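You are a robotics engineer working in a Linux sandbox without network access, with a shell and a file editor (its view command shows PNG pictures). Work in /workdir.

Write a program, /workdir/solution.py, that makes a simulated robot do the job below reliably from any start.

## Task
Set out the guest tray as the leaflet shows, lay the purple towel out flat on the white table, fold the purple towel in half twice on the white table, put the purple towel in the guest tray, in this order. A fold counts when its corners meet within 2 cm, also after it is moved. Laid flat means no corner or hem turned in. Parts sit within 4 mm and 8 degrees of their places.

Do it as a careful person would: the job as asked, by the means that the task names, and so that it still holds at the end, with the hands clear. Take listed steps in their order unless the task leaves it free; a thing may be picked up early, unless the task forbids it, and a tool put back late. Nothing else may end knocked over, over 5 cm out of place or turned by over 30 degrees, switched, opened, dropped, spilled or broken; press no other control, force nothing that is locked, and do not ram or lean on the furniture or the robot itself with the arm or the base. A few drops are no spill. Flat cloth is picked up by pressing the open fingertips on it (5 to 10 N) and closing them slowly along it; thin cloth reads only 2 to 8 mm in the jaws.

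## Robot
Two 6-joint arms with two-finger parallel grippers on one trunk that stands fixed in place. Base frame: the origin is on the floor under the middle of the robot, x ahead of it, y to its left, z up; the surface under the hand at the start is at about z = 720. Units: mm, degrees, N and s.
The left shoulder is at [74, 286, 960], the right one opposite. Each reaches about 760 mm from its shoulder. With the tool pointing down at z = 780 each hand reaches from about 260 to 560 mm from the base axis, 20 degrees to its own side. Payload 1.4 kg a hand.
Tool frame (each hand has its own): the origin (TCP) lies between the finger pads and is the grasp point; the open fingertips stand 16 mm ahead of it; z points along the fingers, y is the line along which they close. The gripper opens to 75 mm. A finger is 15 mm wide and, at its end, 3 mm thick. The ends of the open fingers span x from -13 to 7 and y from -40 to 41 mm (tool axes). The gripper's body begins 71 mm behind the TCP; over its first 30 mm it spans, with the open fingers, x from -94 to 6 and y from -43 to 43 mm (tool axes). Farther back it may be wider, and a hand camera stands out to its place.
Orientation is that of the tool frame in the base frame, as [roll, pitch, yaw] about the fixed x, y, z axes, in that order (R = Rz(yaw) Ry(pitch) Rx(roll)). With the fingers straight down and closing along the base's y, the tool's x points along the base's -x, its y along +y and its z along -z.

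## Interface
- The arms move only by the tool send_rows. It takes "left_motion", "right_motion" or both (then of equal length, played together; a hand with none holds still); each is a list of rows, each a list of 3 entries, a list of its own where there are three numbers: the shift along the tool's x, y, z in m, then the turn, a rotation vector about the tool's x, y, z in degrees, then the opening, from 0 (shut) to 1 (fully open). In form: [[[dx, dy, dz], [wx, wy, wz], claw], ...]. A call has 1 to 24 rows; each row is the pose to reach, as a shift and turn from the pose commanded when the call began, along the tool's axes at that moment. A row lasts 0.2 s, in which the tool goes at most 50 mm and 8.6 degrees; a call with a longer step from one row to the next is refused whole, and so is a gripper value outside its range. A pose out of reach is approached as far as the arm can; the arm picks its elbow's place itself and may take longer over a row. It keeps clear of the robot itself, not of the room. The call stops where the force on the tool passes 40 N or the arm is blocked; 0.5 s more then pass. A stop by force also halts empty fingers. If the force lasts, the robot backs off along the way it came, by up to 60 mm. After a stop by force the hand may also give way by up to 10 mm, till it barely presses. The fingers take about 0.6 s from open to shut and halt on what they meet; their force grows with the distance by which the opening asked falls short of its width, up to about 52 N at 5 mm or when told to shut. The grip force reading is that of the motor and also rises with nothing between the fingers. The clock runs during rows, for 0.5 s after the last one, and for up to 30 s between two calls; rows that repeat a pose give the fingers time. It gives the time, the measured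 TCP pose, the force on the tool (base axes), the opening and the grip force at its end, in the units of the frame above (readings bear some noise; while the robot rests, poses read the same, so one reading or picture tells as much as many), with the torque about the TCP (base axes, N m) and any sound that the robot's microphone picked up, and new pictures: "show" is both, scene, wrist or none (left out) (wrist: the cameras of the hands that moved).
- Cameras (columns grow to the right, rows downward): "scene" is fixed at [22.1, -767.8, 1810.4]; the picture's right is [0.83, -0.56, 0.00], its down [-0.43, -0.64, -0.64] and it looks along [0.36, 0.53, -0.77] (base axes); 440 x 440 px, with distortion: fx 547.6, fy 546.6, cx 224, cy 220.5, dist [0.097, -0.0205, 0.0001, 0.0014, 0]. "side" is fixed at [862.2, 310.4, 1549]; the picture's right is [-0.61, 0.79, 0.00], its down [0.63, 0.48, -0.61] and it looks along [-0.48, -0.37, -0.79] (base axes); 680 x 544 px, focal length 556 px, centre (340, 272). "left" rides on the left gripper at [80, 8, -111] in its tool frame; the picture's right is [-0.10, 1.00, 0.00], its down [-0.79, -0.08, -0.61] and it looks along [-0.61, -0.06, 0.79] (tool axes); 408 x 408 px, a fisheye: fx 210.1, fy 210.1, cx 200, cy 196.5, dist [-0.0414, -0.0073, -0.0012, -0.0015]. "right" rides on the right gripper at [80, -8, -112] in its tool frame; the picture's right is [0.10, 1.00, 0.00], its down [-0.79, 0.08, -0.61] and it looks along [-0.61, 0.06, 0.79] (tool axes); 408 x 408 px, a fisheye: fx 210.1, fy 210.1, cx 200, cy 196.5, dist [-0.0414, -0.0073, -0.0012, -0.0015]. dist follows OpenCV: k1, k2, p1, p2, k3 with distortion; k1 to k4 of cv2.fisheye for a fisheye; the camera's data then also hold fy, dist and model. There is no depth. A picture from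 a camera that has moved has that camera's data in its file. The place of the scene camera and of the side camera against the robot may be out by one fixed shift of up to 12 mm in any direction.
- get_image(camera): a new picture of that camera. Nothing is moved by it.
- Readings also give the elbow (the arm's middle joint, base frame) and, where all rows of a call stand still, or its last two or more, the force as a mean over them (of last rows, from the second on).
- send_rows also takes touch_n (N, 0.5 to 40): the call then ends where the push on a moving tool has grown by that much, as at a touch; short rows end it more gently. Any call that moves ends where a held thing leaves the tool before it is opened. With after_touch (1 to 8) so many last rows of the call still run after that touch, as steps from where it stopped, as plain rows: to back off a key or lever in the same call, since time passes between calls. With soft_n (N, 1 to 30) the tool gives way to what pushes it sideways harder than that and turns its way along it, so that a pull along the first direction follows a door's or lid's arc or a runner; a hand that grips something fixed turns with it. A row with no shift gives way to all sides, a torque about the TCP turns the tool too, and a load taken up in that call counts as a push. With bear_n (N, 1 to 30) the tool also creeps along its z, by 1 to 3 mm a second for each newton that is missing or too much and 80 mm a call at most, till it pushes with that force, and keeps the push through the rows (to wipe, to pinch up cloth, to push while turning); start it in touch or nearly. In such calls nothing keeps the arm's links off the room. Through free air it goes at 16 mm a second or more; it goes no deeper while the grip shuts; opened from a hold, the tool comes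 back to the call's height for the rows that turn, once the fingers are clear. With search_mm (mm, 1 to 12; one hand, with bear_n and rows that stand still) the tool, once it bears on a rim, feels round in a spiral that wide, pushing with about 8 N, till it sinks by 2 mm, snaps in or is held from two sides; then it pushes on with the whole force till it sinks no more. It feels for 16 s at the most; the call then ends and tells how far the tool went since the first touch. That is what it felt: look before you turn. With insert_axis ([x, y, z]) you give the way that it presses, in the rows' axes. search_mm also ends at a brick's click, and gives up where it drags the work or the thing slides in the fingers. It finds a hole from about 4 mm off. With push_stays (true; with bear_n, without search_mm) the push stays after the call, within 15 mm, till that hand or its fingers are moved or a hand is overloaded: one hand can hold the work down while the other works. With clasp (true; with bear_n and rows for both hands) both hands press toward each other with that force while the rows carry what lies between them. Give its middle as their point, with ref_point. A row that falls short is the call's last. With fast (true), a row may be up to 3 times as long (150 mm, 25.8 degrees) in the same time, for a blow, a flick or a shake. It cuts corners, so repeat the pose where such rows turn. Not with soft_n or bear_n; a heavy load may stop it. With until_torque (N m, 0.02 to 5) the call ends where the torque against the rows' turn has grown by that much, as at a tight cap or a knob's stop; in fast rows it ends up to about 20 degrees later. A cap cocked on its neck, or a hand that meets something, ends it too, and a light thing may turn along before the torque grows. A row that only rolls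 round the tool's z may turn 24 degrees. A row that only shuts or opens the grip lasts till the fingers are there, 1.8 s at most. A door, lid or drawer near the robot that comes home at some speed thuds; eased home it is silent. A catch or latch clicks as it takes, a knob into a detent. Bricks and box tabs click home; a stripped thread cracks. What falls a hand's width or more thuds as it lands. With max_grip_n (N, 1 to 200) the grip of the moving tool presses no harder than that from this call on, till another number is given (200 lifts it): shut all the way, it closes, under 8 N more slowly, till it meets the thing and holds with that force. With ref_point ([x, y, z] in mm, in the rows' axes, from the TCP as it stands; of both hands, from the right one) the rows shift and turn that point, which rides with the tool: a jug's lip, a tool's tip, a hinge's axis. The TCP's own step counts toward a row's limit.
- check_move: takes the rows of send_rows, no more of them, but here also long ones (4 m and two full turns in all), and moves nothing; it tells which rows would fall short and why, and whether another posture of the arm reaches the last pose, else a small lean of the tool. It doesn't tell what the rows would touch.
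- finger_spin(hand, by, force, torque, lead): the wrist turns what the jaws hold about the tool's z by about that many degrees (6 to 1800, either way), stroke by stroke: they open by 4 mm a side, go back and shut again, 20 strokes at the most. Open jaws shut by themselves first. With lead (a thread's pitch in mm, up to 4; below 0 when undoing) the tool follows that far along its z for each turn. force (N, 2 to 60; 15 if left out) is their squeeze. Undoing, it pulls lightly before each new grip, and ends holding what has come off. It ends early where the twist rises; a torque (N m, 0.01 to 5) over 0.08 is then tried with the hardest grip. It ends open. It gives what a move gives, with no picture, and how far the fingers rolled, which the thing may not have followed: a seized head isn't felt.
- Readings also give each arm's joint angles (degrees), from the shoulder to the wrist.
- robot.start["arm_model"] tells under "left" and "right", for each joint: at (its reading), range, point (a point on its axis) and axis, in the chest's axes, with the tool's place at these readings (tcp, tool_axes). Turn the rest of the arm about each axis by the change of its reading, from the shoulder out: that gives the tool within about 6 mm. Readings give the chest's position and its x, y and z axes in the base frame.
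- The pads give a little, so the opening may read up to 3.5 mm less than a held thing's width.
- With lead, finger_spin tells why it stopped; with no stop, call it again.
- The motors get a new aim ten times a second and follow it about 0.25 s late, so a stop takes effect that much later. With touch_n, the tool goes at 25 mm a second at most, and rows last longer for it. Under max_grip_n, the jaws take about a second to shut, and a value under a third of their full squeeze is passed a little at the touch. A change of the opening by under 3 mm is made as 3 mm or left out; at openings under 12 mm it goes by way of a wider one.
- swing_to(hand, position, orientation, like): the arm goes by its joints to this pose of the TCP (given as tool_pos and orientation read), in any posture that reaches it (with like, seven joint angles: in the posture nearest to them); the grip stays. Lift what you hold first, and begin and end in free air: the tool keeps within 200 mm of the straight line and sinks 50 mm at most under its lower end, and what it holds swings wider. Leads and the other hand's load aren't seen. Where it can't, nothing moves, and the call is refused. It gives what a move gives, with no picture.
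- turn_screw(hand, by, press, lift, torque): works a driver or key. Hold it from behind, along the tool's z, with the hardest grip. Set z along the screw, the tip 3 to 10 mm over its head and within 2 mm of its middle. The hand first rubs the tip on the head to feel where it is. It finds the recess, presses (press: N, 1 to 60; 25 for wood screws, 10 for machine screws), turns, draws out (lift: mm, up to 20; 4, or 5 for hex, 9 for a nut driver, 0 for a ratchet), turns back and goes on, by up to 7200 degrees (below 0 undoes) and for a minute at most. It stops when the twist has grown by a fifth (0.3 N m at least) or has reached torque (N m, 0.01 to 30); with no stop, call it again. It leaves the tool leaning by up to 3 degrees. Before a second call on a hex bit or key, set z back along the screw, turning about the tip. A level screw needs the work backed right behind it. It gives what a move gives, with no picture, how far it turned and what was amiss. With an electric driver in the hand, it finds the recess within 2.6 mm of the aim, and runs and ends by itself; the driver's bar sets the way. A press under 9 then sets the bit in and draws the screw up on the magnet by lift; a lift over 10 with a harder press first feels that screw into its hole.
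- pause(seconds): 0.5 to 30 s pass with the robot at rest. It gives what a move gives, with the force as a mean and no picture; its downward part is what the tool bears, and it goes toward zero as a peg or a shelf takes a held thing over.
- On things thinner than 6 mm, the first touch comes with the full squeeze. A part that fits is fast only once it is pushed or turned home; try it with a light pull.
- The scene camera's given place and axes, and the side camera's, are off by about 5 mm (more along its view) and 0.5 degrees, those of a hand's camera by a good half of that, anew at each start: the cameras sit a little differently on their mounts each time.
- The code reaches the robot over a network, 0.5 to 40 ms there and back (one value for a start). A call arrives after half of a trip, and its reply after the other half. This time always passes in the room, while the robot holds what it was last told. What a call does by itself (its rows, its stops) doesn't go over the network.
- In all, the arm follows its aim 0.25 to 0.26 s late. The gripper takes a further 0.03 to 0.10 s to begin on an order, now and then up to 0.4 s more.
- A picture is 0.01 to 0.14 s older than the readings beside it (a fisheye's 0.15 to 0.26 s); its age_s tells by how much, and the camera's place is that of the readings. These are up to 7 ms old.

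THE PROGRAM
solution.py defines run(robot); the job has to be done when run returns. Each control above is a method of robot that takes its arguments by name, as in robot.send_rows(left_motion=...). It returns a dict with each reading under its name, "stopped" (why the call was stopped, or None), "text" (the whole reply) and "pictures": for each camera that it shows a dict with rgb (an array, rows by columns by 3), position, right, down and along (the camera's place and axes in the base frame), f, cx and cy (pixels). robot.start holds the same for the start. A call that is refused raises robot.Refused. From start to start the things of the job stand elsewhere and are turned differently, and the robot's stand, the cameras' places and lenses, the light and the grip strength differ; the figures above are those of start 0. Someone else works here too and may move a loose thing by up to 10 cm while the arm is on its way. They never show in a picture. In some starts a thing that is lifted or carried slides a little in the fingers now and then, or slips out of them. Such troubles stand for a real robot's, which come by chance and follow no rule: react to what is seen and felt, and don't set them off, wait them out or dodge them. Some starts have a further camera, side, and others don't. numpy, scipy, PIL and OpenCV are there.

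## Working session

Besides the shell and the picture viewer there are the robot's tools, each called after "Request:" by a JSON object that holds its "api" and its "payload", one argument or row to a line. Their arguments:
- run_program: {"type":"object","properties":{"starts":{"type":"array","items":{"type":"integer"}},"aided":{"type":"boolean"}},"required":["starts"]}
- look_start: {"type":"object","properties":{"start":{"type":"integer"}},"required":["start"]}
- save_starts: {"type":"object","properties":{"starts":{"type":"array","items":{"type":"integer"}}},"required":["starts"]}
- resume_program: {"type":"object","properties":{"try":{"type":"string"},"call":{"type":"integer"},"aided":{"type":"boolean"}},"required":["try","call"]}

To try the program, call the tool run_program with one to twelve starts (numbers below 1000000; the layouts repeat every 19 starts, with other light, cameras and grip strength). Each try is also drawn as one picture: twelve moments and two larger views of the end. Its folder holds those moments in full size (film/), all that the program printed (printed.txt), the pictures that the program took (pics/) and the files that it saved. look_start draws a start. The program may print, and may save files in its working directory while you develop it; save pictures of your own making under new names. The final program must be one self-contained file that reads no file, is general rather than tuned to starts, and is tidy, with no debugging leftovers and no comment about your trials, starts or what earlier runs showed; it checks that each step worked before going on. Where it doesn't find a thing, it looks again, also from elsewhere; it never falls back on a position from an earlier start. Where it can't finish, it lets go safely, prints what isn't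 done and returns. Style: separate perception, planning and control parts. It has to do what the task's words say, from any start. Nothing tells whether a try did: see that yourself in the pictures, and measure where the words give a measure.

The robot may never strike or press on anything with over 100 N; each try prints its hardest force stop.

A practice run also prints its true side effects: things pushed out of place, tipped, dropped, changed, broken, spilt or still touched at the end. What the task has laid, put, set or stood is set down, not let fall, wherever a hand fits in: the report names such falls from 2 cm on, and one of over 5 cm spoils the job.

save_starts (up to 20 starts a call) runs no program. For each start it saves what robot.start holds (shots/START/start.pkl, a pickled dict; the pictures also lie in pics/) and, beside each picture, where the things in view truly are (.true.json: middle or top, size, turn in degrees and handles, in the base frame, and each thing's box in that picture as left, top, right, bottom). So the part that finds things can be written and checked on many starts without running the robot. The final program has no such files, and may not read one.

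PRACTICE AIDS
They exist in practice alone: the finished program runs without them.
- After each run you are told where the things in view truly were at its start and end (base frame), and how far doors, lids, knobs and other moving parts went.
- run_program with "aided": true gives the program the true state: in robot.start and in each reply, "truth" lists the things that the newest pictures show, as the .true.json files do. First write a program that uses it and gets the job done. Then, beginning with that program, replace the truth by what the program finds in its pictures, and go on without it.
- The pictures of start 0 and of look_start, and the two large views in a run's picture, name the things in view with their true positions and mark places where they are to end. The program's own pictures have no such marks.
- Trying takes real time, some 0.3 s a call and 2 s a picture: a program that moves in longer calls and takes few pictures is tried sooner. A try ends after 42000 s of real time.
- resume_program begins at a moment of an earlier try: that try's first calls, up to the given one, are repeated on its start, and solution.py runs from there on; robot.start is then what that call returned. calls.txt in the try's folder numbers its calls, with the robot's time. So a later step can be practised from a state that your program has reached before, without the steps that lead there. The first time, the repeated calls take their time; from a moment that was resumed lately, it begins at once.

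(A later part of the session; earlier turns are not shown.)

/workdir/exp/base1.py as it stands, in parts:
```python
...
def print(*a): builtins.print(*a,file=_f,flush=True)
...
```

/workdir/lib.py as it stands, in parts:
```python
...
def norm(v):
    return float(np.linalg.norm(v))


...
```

```bash
cd /workdir; python t45.py 036 FOLD2,END | sed 's/, */,/g; s/^(-1,\(-[0-9]*,[0-9]*\)[^)]*)/\1/' | cut -c1-200; cat > t92.py <<'E'
import sys,re,glob,numpy as np
R=[]
for fn in sorted(sum([glob.glob(f'runs/{r}_start*/out.txt') for r in sys.argv[1].split(',')],[])):
    T=open(fn).read();o=[','.join(re.search(r'variant \(-1, (.*?)\) yb',T)[1].split(', ')[:2]),fn.split('start')[1][:-8].rjust(3)]
    for m in re.finditer(r' (held|over|down) (\[.*?\]) (\S+) .*TRUE (\[\[.*?\]\])',T):
        C=np.array(eval(m[4]),float)[[1,2,3,0]]-eval(m[2]);tag=m[1]
        v=C[:,0] if tag=='held' else -C[:,1];r=np.linalg.norm(C,axis=1)
        o.append(f'{tag[0]} w{m[3]} v{v[0]:.0f}'+''.join(f'{x-v[0]:+.0f}' for x in v[1:])+f' r{r[0]:.0f}'+''.join(f'{x-r[0]:+.0f}' for x in r[1:]))
    R.append(' '.join(x.ljust(38 if len(x)>12 else 6) for x in o))
print(*sorted(R),sep='\n')
E
python t92.py 035,036 | grep "^-"
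```

```text
(u hemward,v outward,z) bottom to top
-12,18 101 w4.0/3.0 1:[-1,-10,7|-7,18,12] w8.6/8.2 F[0,-9,6|-8,-9,12|-6,-3,25]=12 E[3,30,10|-1,32,15|4,26,25]=32
-12,18 104 w7.3/7.0 1:[3,-6,5|4,23,12] w8.3/7.0 F[2,-2,5|9,-11,11|7,-9,23]=14 E[-17,24,1|-7,15,10|-1,14,18]=29
-12,18 111 w7.8/3.2 1:[-1,-3,6|-2,11,14] w8.4/9.0 F[-2,0,6|-7,10,12|-3,-1,23]=12 E[-9,17,5|-1,20,9|1,13,19]=20
-12,18 98 w3.8/7.0 1:[3,-18,5|4,33,14] w5.9/7.3 F[2,-13,6|0,-3,15|-7,-9,21]=13 E[-6,8,4|9,-4,10|2,-7,17]=19
-8,0 102 w4.1/3.0 1:[-1,-5,6|2,20,12] w8.5/7.4 F[-3,0,6|-3,1,13|5,0,30]=8 E[5,30,6|5,38,14|13,30,31]=38
-8,0 105 w3.8/2.8 1:[-1,-6,6|-6,21,13] w7.3/7.3 F[-1,-3,6|-2,-6,12|-2,-7,23]=7 E[-18,24,2|-9,19,9|-5,12,20]=30
-8,0 95 w7.5/2.9 1:[1,-6,6|1,19,12] w8.4/7.7 F[0,-4,6|-8,-4,12|-12,-9,27]=15 E[-8,17,3|3,11,8|-12,13,25]=19
-8,0 99 w4.0/4.0 1:[1,-3,6|-3,23,11] w8.6/7.5 F[1,2,6|-4,3,12|1,1,22]=5 E[18,23,10|1,44,8|17,34,23]=44
-8,36 100 w3.9/8.1 1:[4,-10,7|3,31,12] w6.0/6.4 F[3,-7,5|-1,-17,12|-5,-11,26]=17 E[18,29,2|20,21,18|15,24,29]=34
-8,36 103 w4.2/3.4 1:[10,-9,6|-4,18,12] w8.1/7.3 F[7,-3,5|4,-5,11|8,-5,24]=9 E[7,15,1|2,22,7|7,17,21]=22
-8,36 108 w4.2/2.9 1:[2,-9,6|8,29,12] w8.2/6.1,11.8 F[1,-5,6|2,-17,11|-5,-5,26]=17 E[-18,24,1|-12,20,8|-16,25,22]=30
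-8,36 97 w7.8/3.3 1:[3,-9,7|0,24,14] w7.0/8.5 F[2,-7,6|-2,-8,12|-5,-4,27]=8 E[12,7,4|6,15,10|9,15,21]=17
-12,18  98    h w11.6 v51-13-3-8 r171-3-3-10         o w10.8 v100+4+11+7 r184-5-12-21       d w10.5 v84+8-4-8 r164-2+5-2          
-12,18 101    h w11.6 v55-9-8-2 r167-4-12-8          o w10.9 v39+17+16+14 r190-17-28-30     d w10.6 v30+29+30+25 r147+8+5+9       
-12,18 104    h w10.5 v67-2-11-9 r169-0+3+1          o w10.4 v64+23+23+25 r188-12-16-19     d w10.4 v66+23+15+14 r172-5-2+2       
-12,18 111    h w12.8 v46+0+10-2 r166-2-3-4          o w11.9 v42+16+25+24 r181-12-13-17     d w11.6 v43+16+20+12 r163-4+4+2       
-8,0    95    h w12.1 v46-4-4-8 r162-2-10-16         o w11.4 v30+18+15+20 r186-16-20-37     d w11.4 v40+17+12+13 r153-3+6-7       
-8,0    99    h w13.0 v47+2+3+0 r155-0-5-2           o w12.3 v25+18+38+41 r178-10-23-23     d w12.3 v37+17+38+28 r133+18+12+21    
-8,0   102    h w12.9 v58+1+1+1 r163-4-4+3           o w11.7 v48+20+32+32 r184-14-15-14     d w11.7 v35+30+39+32 r141+14+17+24    
-8,0   105    h w11.2 v70-3-7-7 r160-3-7-6           o w10.8 v62+25+30+21 r189-18-24-27     d w10.5 v61+24+19+13 r159-4+0+1       
-8,36   80    h w10.9 v54+3-7-4 r168+0-2-1           o w9.9 v30+26+28+37 r192-14-22-23      d w9.9 v35+24+21+26 r164-4-1+4        
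-8,36   84    h w12.2 v67+5+9+7 r162+3-2-4           o w11.8 v46+18+22+20 r179-7-15-23      d w11.4 v49+17+20+17 r157-0+3+4       
-8,36   92    h w12.7 v53+6+5+10 r164+1-8-14         o w12.0 v41+17+6+38 r179-11-16-28      d w12.0 v44+16+18+16 r154+1+2-1       
-8,36   97    h w10.4 v49-8-8-4 r174-2-6-7           o w9.6 v45+10+19+21 r190-10-21-24      d w9.6 v50+7+15+15 r157+12+11+15      
-8,36  100    h w11.1 v49-6-15-8 r169-0-7-14         o w10.0 v47+21+11+16 r188-11-20-28     d w10.0 v45+29+19+22 r133+26+24+23    
-8,36  103    h w11.2 v63-4-5-4 r171+4-1-1           o w10.4 v37+17+29+31 r187-5-16-21      d w10.1 v47+14+22+17 r159+11+10+11    
-8,36  108    h w11.4 v52-5-17-5 r166-1-5-9          o w10.4 v37+24+24+30 r188-17-20-28     d w10.4 v38+24+20+25 r166-10-5-6      
```

```bash
cd /workdir; cat src/a_geometry.py | sed -n 1,94p | grep -A8 "def hand_axes"; grep -n "HAND\|hand_points\|def clearance" -A6 src/i0_part_plan.py | head -70; ls exp; grep -l check_move exp/*
```

```text
def hand_axes(yaw=0.0, lean=0.0, towards=None):
    """Fingers down, turned by yaw, their tips then swung by lean to the heading `towards`."""
    way = direction(yaw if towards is None else towards)
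    return turn(vec(way[1], -way[0], 0.0) * lean) @ turn([0, 0, yaw]) @ FINGERS_DOWN


class Pose:
    """A rigid frame: place p in mm and axes R as columns."""

10:def hand_points(opening):
11-    """Points over the fingers, the gripper's body and its camera, in the tool frame."""
12-    points = []
13-    for z in np.arange(FINGERTIP, -66.0, -6.0):
14-        back = min(np.interp(-z, -FINGER_Z, FINGER_BACK_X), -12.0)
15-        thick = max(np.interp(-z, -FINGER_Z, FINGER_OUTER_Y), 3.0)
16-        points += [(x, side * (opening / 2 + y), z) for x in np.linspace(back, FINGER_FRONT_X - 2, 3 + int(-back / 14))
--
133:    points, choices = hand_points(release_opening(part)), []
134-    for spin in np.arange(0.0, 360.0, 15.0 if part.shape.round else 180.0):
135-        pose = target @ on_floor((0, 0), spin)
136-        hand = pose @ held.inverse()
137-        if abs(hand.R[2, 1]) < 0.25:
138-            choices.append((handling_cost(model, hand, min(others.gap(hand.outward(points)), 14.0)), pose))
139-    return sorted((choice for choice in choices if choice[0] < math.inf), key=lambda choice: choice[0])
--
176:        gaps = [min(others.gap(hand.outward(hand_points(opening))), (opening - width) / 2) for opening in openings]
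177:        shut = others.gap(hand.outward(hand_points(width))) if max(gaps) > 1.5 else 0.0
178-        cost = handling_cost(model, hand, min(max(gaps), 2 * shut))
179-        if cost < math.inf and kind not in at_target:
180-            at_target[kind] = spins(part, target, grip.inverse(), model, others)
181-        if cost < math.inf and at_target[kind]:
182-            choices.append((cost + at_target[kind][0][0], Grasp(grip, width, openings[int(np.argmax(gaps))], at_target[kind][0][1])))
183-    return [grasp for _, grasp in sorted(choices, key=lambda choice: choice[0])]
__pycache__
base0.py
base1.py
cloth.py
cloth2.py
dev.py
e1.py
e10.py
e11.py
e12.py
e13.py
e14.py
e15.py
e16.py
e17.py
e18.py
e19.py
e2.py
e20.py
e21.py
e22.py
e23.py
e24.py
e25.py
e26.py
e27.py
e28.py
e29.py
e3.py
e30.py
e31.py
e4.py
e5.py
e6.py
e7.py
e8.py
e9.py
trk.py
exp/e1.py
exp/e10.py
exp/e25.py
exp/e6.pygrep: exp/__pycache__: Is a directory
```

```bash
cd /workdir && ls && wc -l src/*.py
```

```text
build.py
dbg.py
dry.py
dsum.sh
ed.py
exp
lastrun.py
lib.py
pics
pics.py
runs
shots
solution.py
src
start0
t1.py
t10.py
t11.py
t12.py
t13.py
t14.py
t15.py
t16.py
t17.py
t18.py
t2.py
t20.py
t21.py
t22.py
t23.py
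t24.py
t25.py
t26.py
t27.py
t28.py
t29.py
t3.py
t30.py
t31.py
t32.py
t33.py
t34.py
t35.py
t36.py
t37.py
t38.py
t39.py
t4.py
t40.py
t41.py
t42.py
t43.py
t44.py
t45.py
t46.py
t47.py
t48.py
t49.py
t5.py
t50.py
t51.py
t52.py
t53.py
t54.py
t55.py
t6.py
t60.py
t61.py
t62.py
t63.py
t64.py
t65.py
t66.py
t67.py
t68.py
t69.py
t7.py
t70.py
t71.py
t72.py
t73.py
t74.py
t75.py
t76.py
t77.py
t78.py
t8.py
t80.py
t81.py
t82.py
t83.py
t84.py
t85.py
t86.py
t87.py
t88.py
t89.py
t9.py
t90.py
t91.py
t92.py
tmp
tools_mont.py
    94 src/a_geometry.py
    37 src/b_shapes.py
    86 src/b_shapes_parts.py
   182 src/c_camera.py
   100 src/d_tray.py
   226 src/e_parts.py
   146 src/f_towel.py
   118 src/g_kinematics.py
    50 src/h_plan.py
   183 src/i0_part_plan.py
   220 src/i_towel_plan.py
   226 src/j_control.py
    72 src/k_scene.py
   314 src/l_parts.py
   232 src/m_towel.py
  2286 total
```

```bash
cd /workdir && cat src/m_towel.py
```

```text
# =============================================================================
# The job: the towel
# =============================================================================

PINCH_PRESS = 8.0
PULL_PRESS = 5.0
TOUCH_PRESS = 2.0
LEAST_CLOTH = {1: 1.5, 2: 5.0, 4: 14.5}


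class TowelWork:
    def __init__(self, body, scene):
        self.body, self.scene = body, scene
        self.left, self.right = body.left, body.right
        self.place = Workplace(scene.board)

    def park_right(self):
        arm = self.right
        back = arm.pose.p + at_height(unit((arm.model.base - arm.pose.p)[:2]) * 30, 0)
        arm.move(in_reach(arm.model, at_height(back, max(back[2], 870)), arm.pose.yaw - 180),
                 in_reach(arm.model, (330, self.place.board_side - 190, 920), 50.0))

    def park_right_far(self):
        self.right.move(in_reach(self.right.model, (200, -560, 950), -40.0))

    def survey(self, layers, xs):
        """The towel's outline, seen by the left hand from above these x; once more from higher up if need be."""
        arm, views = self.left, []
        for z, sideways in ((930, 0), (990, 50), (990, -50)):
            for x in sorted(xs, key=lambda x: abs(x - arm.pose.p[0])):
                y = self.place.middle + (30 if layers < 2 else 0) + sideways
                arm.move(in_reach(arm.model, (x, y, z), 0.0), opening=0, dwell=2)
                views.append(self.scene.look(arm))
            towel = find_towel(ClothSight(*views), TABLE + layers * LAYER, *self.place.bounds)
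            if towel is not None:
                trace("survey", towel.corners.astype(int).tolist(), towel.lengths, towel.widths, truth=True)  #dev
                self.sight = ClothSight(*views)
                return towel
        raise Trouble("the towel isn't found")

    def lay_flat(self):
        for _ in range(8):
            towel = self.survey(1, (340, 520))
            pulls = flattening_pulls(towel, self.place)
            if not pulls:
                return towel
            self.draw(next((pull for pull in pulls if pull.room(self.left.model) > 3), pulls[-1]))
        raise Trouble("the towel doesn't lie flat")

    def turn_doubled(self, towel):
        for _ in range(6):
            pull = next_turn(towel, self.place)
            if pull is None:
                return towel
            self.draw(pull, 2)
            towel = self.survey(2, (350, 480))
        raise Trouble("the towel isn't turned for its second fold")

    def draw(self, pull, layers=1, force=PULL_PRESS, opening=FULL_OPENING):
        arm = self.left
        touch = pull.poses(arm.model, TABLE + 2 * layers)[0]
        arm.move(touch.shifted(UP * 70), touch.shifted(UP * 14), opening=opening)
        self.press({arm: touch}, force)
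        z = TABLE + 2 * layers + arm.stand.p[2] - touch.p[2]
        arm.move(*pull.poses(arm.model, z)[1:], stride=20, swing=4, dwell=1)
        trace("drawn", *[(s[0], round(s[1])) for s in (pull.stations[0], pull.stations[-1])], arm.tip, arm.force, "z", round(z))  #dev
        arm.shift(UP * 6, rows=2, press=0)
        arm.shift(UP * 50)

    def press(self, poses, force):
        """Sets the fingertips down lightly at these poses, and then presses with about this force."""
        self.body.move({arm: [pose] for arm, pose in poses.items()}, rows=3, dwell=1, press=TOUCH_PRESS)
        trace("touched", *[(arm.tip, arm.force) for arm in poses])  #dev
        for _ in range(3):
            self.body.move({arm: [at_level(pose, arm.pose.p[2] - 1)] for arm, pose in poses.items()}, rows=2, press=force)
            trace("pressed", *[(arm.tip, arm.force) for arm in poses])  #dev
            if all(abs(arm.force[2] - force) < 2.5 or abs(arm.pose.p[2] - 1 - arm.stand.p[2]) < 1 for arm in poses):
                return

    def pinch(self, arms, shift):
        """Shuts the pressed fingertips slowly, while the hands move by `shift`."""
        goals = {arm: [arm.stand.shifted(at_height(shift, 0))] for arm in arms}
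        for _ in range(3):
            rows = max(2, round(max(arm.aim.opening for arm in arms) / 8))
            if not self.body.move(goals, rows=rows, dwell=1, opening=0, press=PINCH_PRESS):
                break
            for arm in arms:
                arm.aim.opening = arm.width
        trace("pinched", *[(arm.tip, arm.force, arm.width) for arm in arms])  #dev
        self.body.shift(arms, UP * 4, rows=2, opening=0, press=0)

    def take_edge(self, fold):
        for end in reversed(fold.ends):
            pose = fold.pinch_pose(end)
            end.arm.move(pose.shifted(UP * 90), pose.shifted(UP * 30), opening=fold.opening, dwell=2)
        ends = fold.ends
        for _ in range(3):
            for end in ends:
                lines = ClothSight(end.arm.picture()).corner(end.corner, -fold.way, fold.side(end), fold.top, 22.0, fold.hems)
                trace("corner", end.corner, lines and lines[0].meet(lines[1]), truth=True)  #dev
                if lines is not None:
                    end.corner = lines[0].meet(lines[1])
            poses = {end.arm: fold.pinch_pose(end) for end in ends}
            self.body.move({arm: [pose.shifted(UP * 10)] for arm, pose in poses.items()}, rows=2)
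            self.body.settle({arm: pose.shifted(UP * 10) for arm, pose in poses.items()}, tolerance=2.0, tries=1)
            self.press(poses, PINCH_PRESS)
            for arm in poses:
                if fold.layers == 1 and arm.force[2] > 4:
                    trace("touch", arm.side, round(arm.tip[2], 1), arm.force)  #dev
                    if arm is self.right:
                        fold.ends[0].drift += TUNE["per height"] * np.clip(arm.tip[2] - TABLE - 1.8, -4, 4)
                    arm.learn_touch(TABLE + 1)
            self.pinch(list(poses), fold.way * fold.opening / 4)
            ends = [end for end in ends if end.arm.width < LEAST_CLOTH[fold.layers]]
            if not ends or _ == 2:
                return
            self.body.shift([end.arm for end in ends], UP * -3, rows=2, press=PULL_PRESS)
            self.spread({end.arm: poses[end.arm] for end in ends}, fold.opening)
        raise Trouble("the towel's edge isn't in the fingers")

    def spread(self, poses, opening):
        """Undoes a pinch: the fingers open while they press, back to where they stood, and rise."""
        self.body.move({arm: [at_level(pose, arm.stand.p[2])] for arm, pose in poses.items()}, rows=7, dwell=1, opening=opening)
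        trace("spread", *[(arm.tip, arm.force) for arm in poses])  #dev
        self.body.shift(list(poses), UP * 7, rows=2, press=0)
        self.body.move({arm: [pose.shifted(UP * 32)] for arm, pose in poses.items()}, dwell=2)

    def find_goals(self, fold, reach):
        sights = {}
        for end in fold.ends:
            sights[end] = ClothSight(end.arm.picture())
            lines = sights[end].corner(end.goal, fold.way, fold.side(end), fold.top, reach, fold.hems)
            trace("goal", end.goal, lines and lines[0].meet(lines[1]), truth=end is fold.ends[-1])  #dev
            if lines is not None:
                end.goal = lines[0].meet(lines[1])
        fold.square_to_goals()
        return sights

    def shortfall(self, fold, end, sight):
        """By how much the edge would stay short of its goal if it were laid down now."""
        ahead = (end.goal - end.arm.tip[:2]) @ fold.way
        inside = end.goal - fold.side(end) * 45
        loop = sight.edge(inside - fold.way * fold.length / 2, -fold.way, 60.0, fold.top + 3 * fold.layers, 30.0)
        by_loop = loop and 2 * (-loop.beyond(inside) - fold.length / 2 + 4)
        expected = 2 * STRIPE_PITCH + (0.8 * by_loop if loop else 15)
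        stripe = fold.layers == 1 and sight.stripe(inside - fold.way * expected, fold.way, 60.0, fold.top + 6, 24.0) or None
        by_stripe = stripe and stripe.beyond(inside) - 2 * STRIPE_PITCH
        trace("short", end.arm.side, "loop", by_loop and round(by_loop, 1), "stripe", by_stripe and round(by_stripe, 1), "tip", round(ahead), round((end.goal - end.arm.tip[:2]) @ fold.side(end)), round(end.arm.tip[2]), "w", end.arm.width)  #dev
        if stripe is None:
            return ahead - end.hover
        return (1 - end.trust) * (ahead - end.hover) + end.trust * (by_stripe - TUNE["stripe", end.flank])

    def fold(self, fold):
        self.take_edge(fold)
        self.body.move(fold.raised(), stride=24, swing=6, dwell=2)
        self.find_goals(fold, 45.0)
        self.body.move({end.arm: fold.arc(end) for end in fold.ends}, stride=22, swing=6, dwell=2)
        for reach in (26.0, 14.0, 14.0):
            sights = self.find_goals(fold, reach)
            missing = {end: self.shortfall(fold, end, sights[end]) for end in fold.ends}
            short = {end: (end.goal - end.arm.tip[:2]) @ fold.way - np.clip(missing[end], -8, 20) for end in fold.ends}
            if max(missing.values()) < 8 or fold.layers == 2:
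                break
            self.body.move({end.arm: [fold.pose(end, short[end] + max(3.0, -missing[end]), fold.hover)] for end in fold.ends}, rows=2, dwell=1)
        if fold.layers == 2:
            short = {end: TUNE["tip", end.flank] + end.onward for end in fold.ends}
        lows = {end.arm: fold.pose(end, short[end] - end.onward, 14.0) for end in fold.ends}
        self.body.move({arm: [pose] for arm, pose in lows.items()}, rows=3, dwell=2)
        trace("low", *[(arm.pose.p - pose.p) for arm, pose in lows.items()])  #dev
        self.body.settle(lows, tolerance=2.0, tries=1)
        trace("low", *[(arm.pose.p - pose.p) for arm, pose in lows.items()])  #dev
        sights = self.find_goals(fold, 12.0)  #dev
        [self.shortfall(fold, end, sights[end]) for end in fold.ends]  #dev
        self.unroll([end.arm for end in fold.ends], fold.way)

    def unroll(self, arms, way):
        """Opens the fingers with the trailing one at rest, then lets that one sweep the tuck open."""
        self.body.move({arm: [arm.pose.shifted(at_height(way * TUNE["sweep"][0], 4))] for arm in arms}, rows=4, dwell=1, opening=44)
        self.body.move({arm: [arm.pose.shifted(at_height(way * TUNE["sweep"][1], 22)), arm.pose.shifted(at_height(way * TUNE["sweep"][1], 110))]
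                        for arm in arms}, stride=20)

    def fold_once(self, towel):
        self.fold(Fold(towel, 1, self.place, self.left, self.right))
        self.park_right()
        return self.survey(2, (430,))

    def fold_again(self, towel):
        self.last = Fold(towel, 2, self.place, self.left, self.right)
        self.fold(self.last)
        self.park_right()
        return self.survey(4, (410,))

    def carry(self, towel):
        arm = self.left
        self.park_right_far()
        carry = Carry(towel, self.scene.tray, arm.model)
        pose = carry.pinch_pose()
        arm.move(pose.shifted(UP * 100), pose.shifted(UP * 25), opening=FULL_OPENING, dwell=1)
        upright = self.take_stack(carry, pose)
        self.lay_stack(carry, carry.way_over(upright))
        return carry

    def take_stack(self, carry, pose):
        arm, loose = self.left, TUNE["loose"]
        arm.settle(pose.shifted(UP * 25), tolerance=2.0, tries=1)
        self.press({arm: pose}, PINCH_PRESS)
        upright = arm.stand.shifted(at_height(carry.to_hems * (FULL_OPENING - loose) / 2 * TUNE["share"], 0))
        for _ in range(3):
            if not arm.move(upright, rows=7, dwell=1, opening=loose, press=PINCH_PRESS):
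                break
            arm.aim.opening = arm.width
        arm.picture(), trace("tuck", arm.tip, arm.width, arm.force, truth=True)  #dev
        arm.move(*[carry.clamping(upright, loose + (TUNE["tight"] - loose) * share, share) for share in np.linspace(0, 1, 7)[1:]],
                 dwell=1, opening=TUNE["tight"], press=PULL_PRESS)
        arm.picture(), trace("tilted", arm.tip, arm.width, arm.force, arm.pose.R[:, 2] * 100, truth=True)  #dev
        arm.move(carry.clamping(upright, 14, 1), rows=2, dwell=3, opening=0, press=PULL_PRESS)
        arm.shift(UP * 4, rows=2, opening=0, press=0)
        arm.shift(UP * 14)
        arm.picture(), trace("held", arm.tip, arm.width, truth=True)  #dev
        return upright

    def lay_stack(self, carry, way_over):
        arm = self.left
        arm.move(*way_over, stride=26, swing=6, dwell=2)
        self.scene.look(arm)
        trace("over", arm.tip, arm.width, truth=True)  #dev
        arm.move(*carry.way_down(), stride=16, swing=5, dwell=1)
        arm.picture(), trace("down", arm.tip, arm.width, arm.force, truth=True)  #dev
        self.press({arm: carry.pose(0, 0)}, PULL_PRESS)
        self.spread({arm: carry.spread_pose()}, FULL_OPENING)
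```

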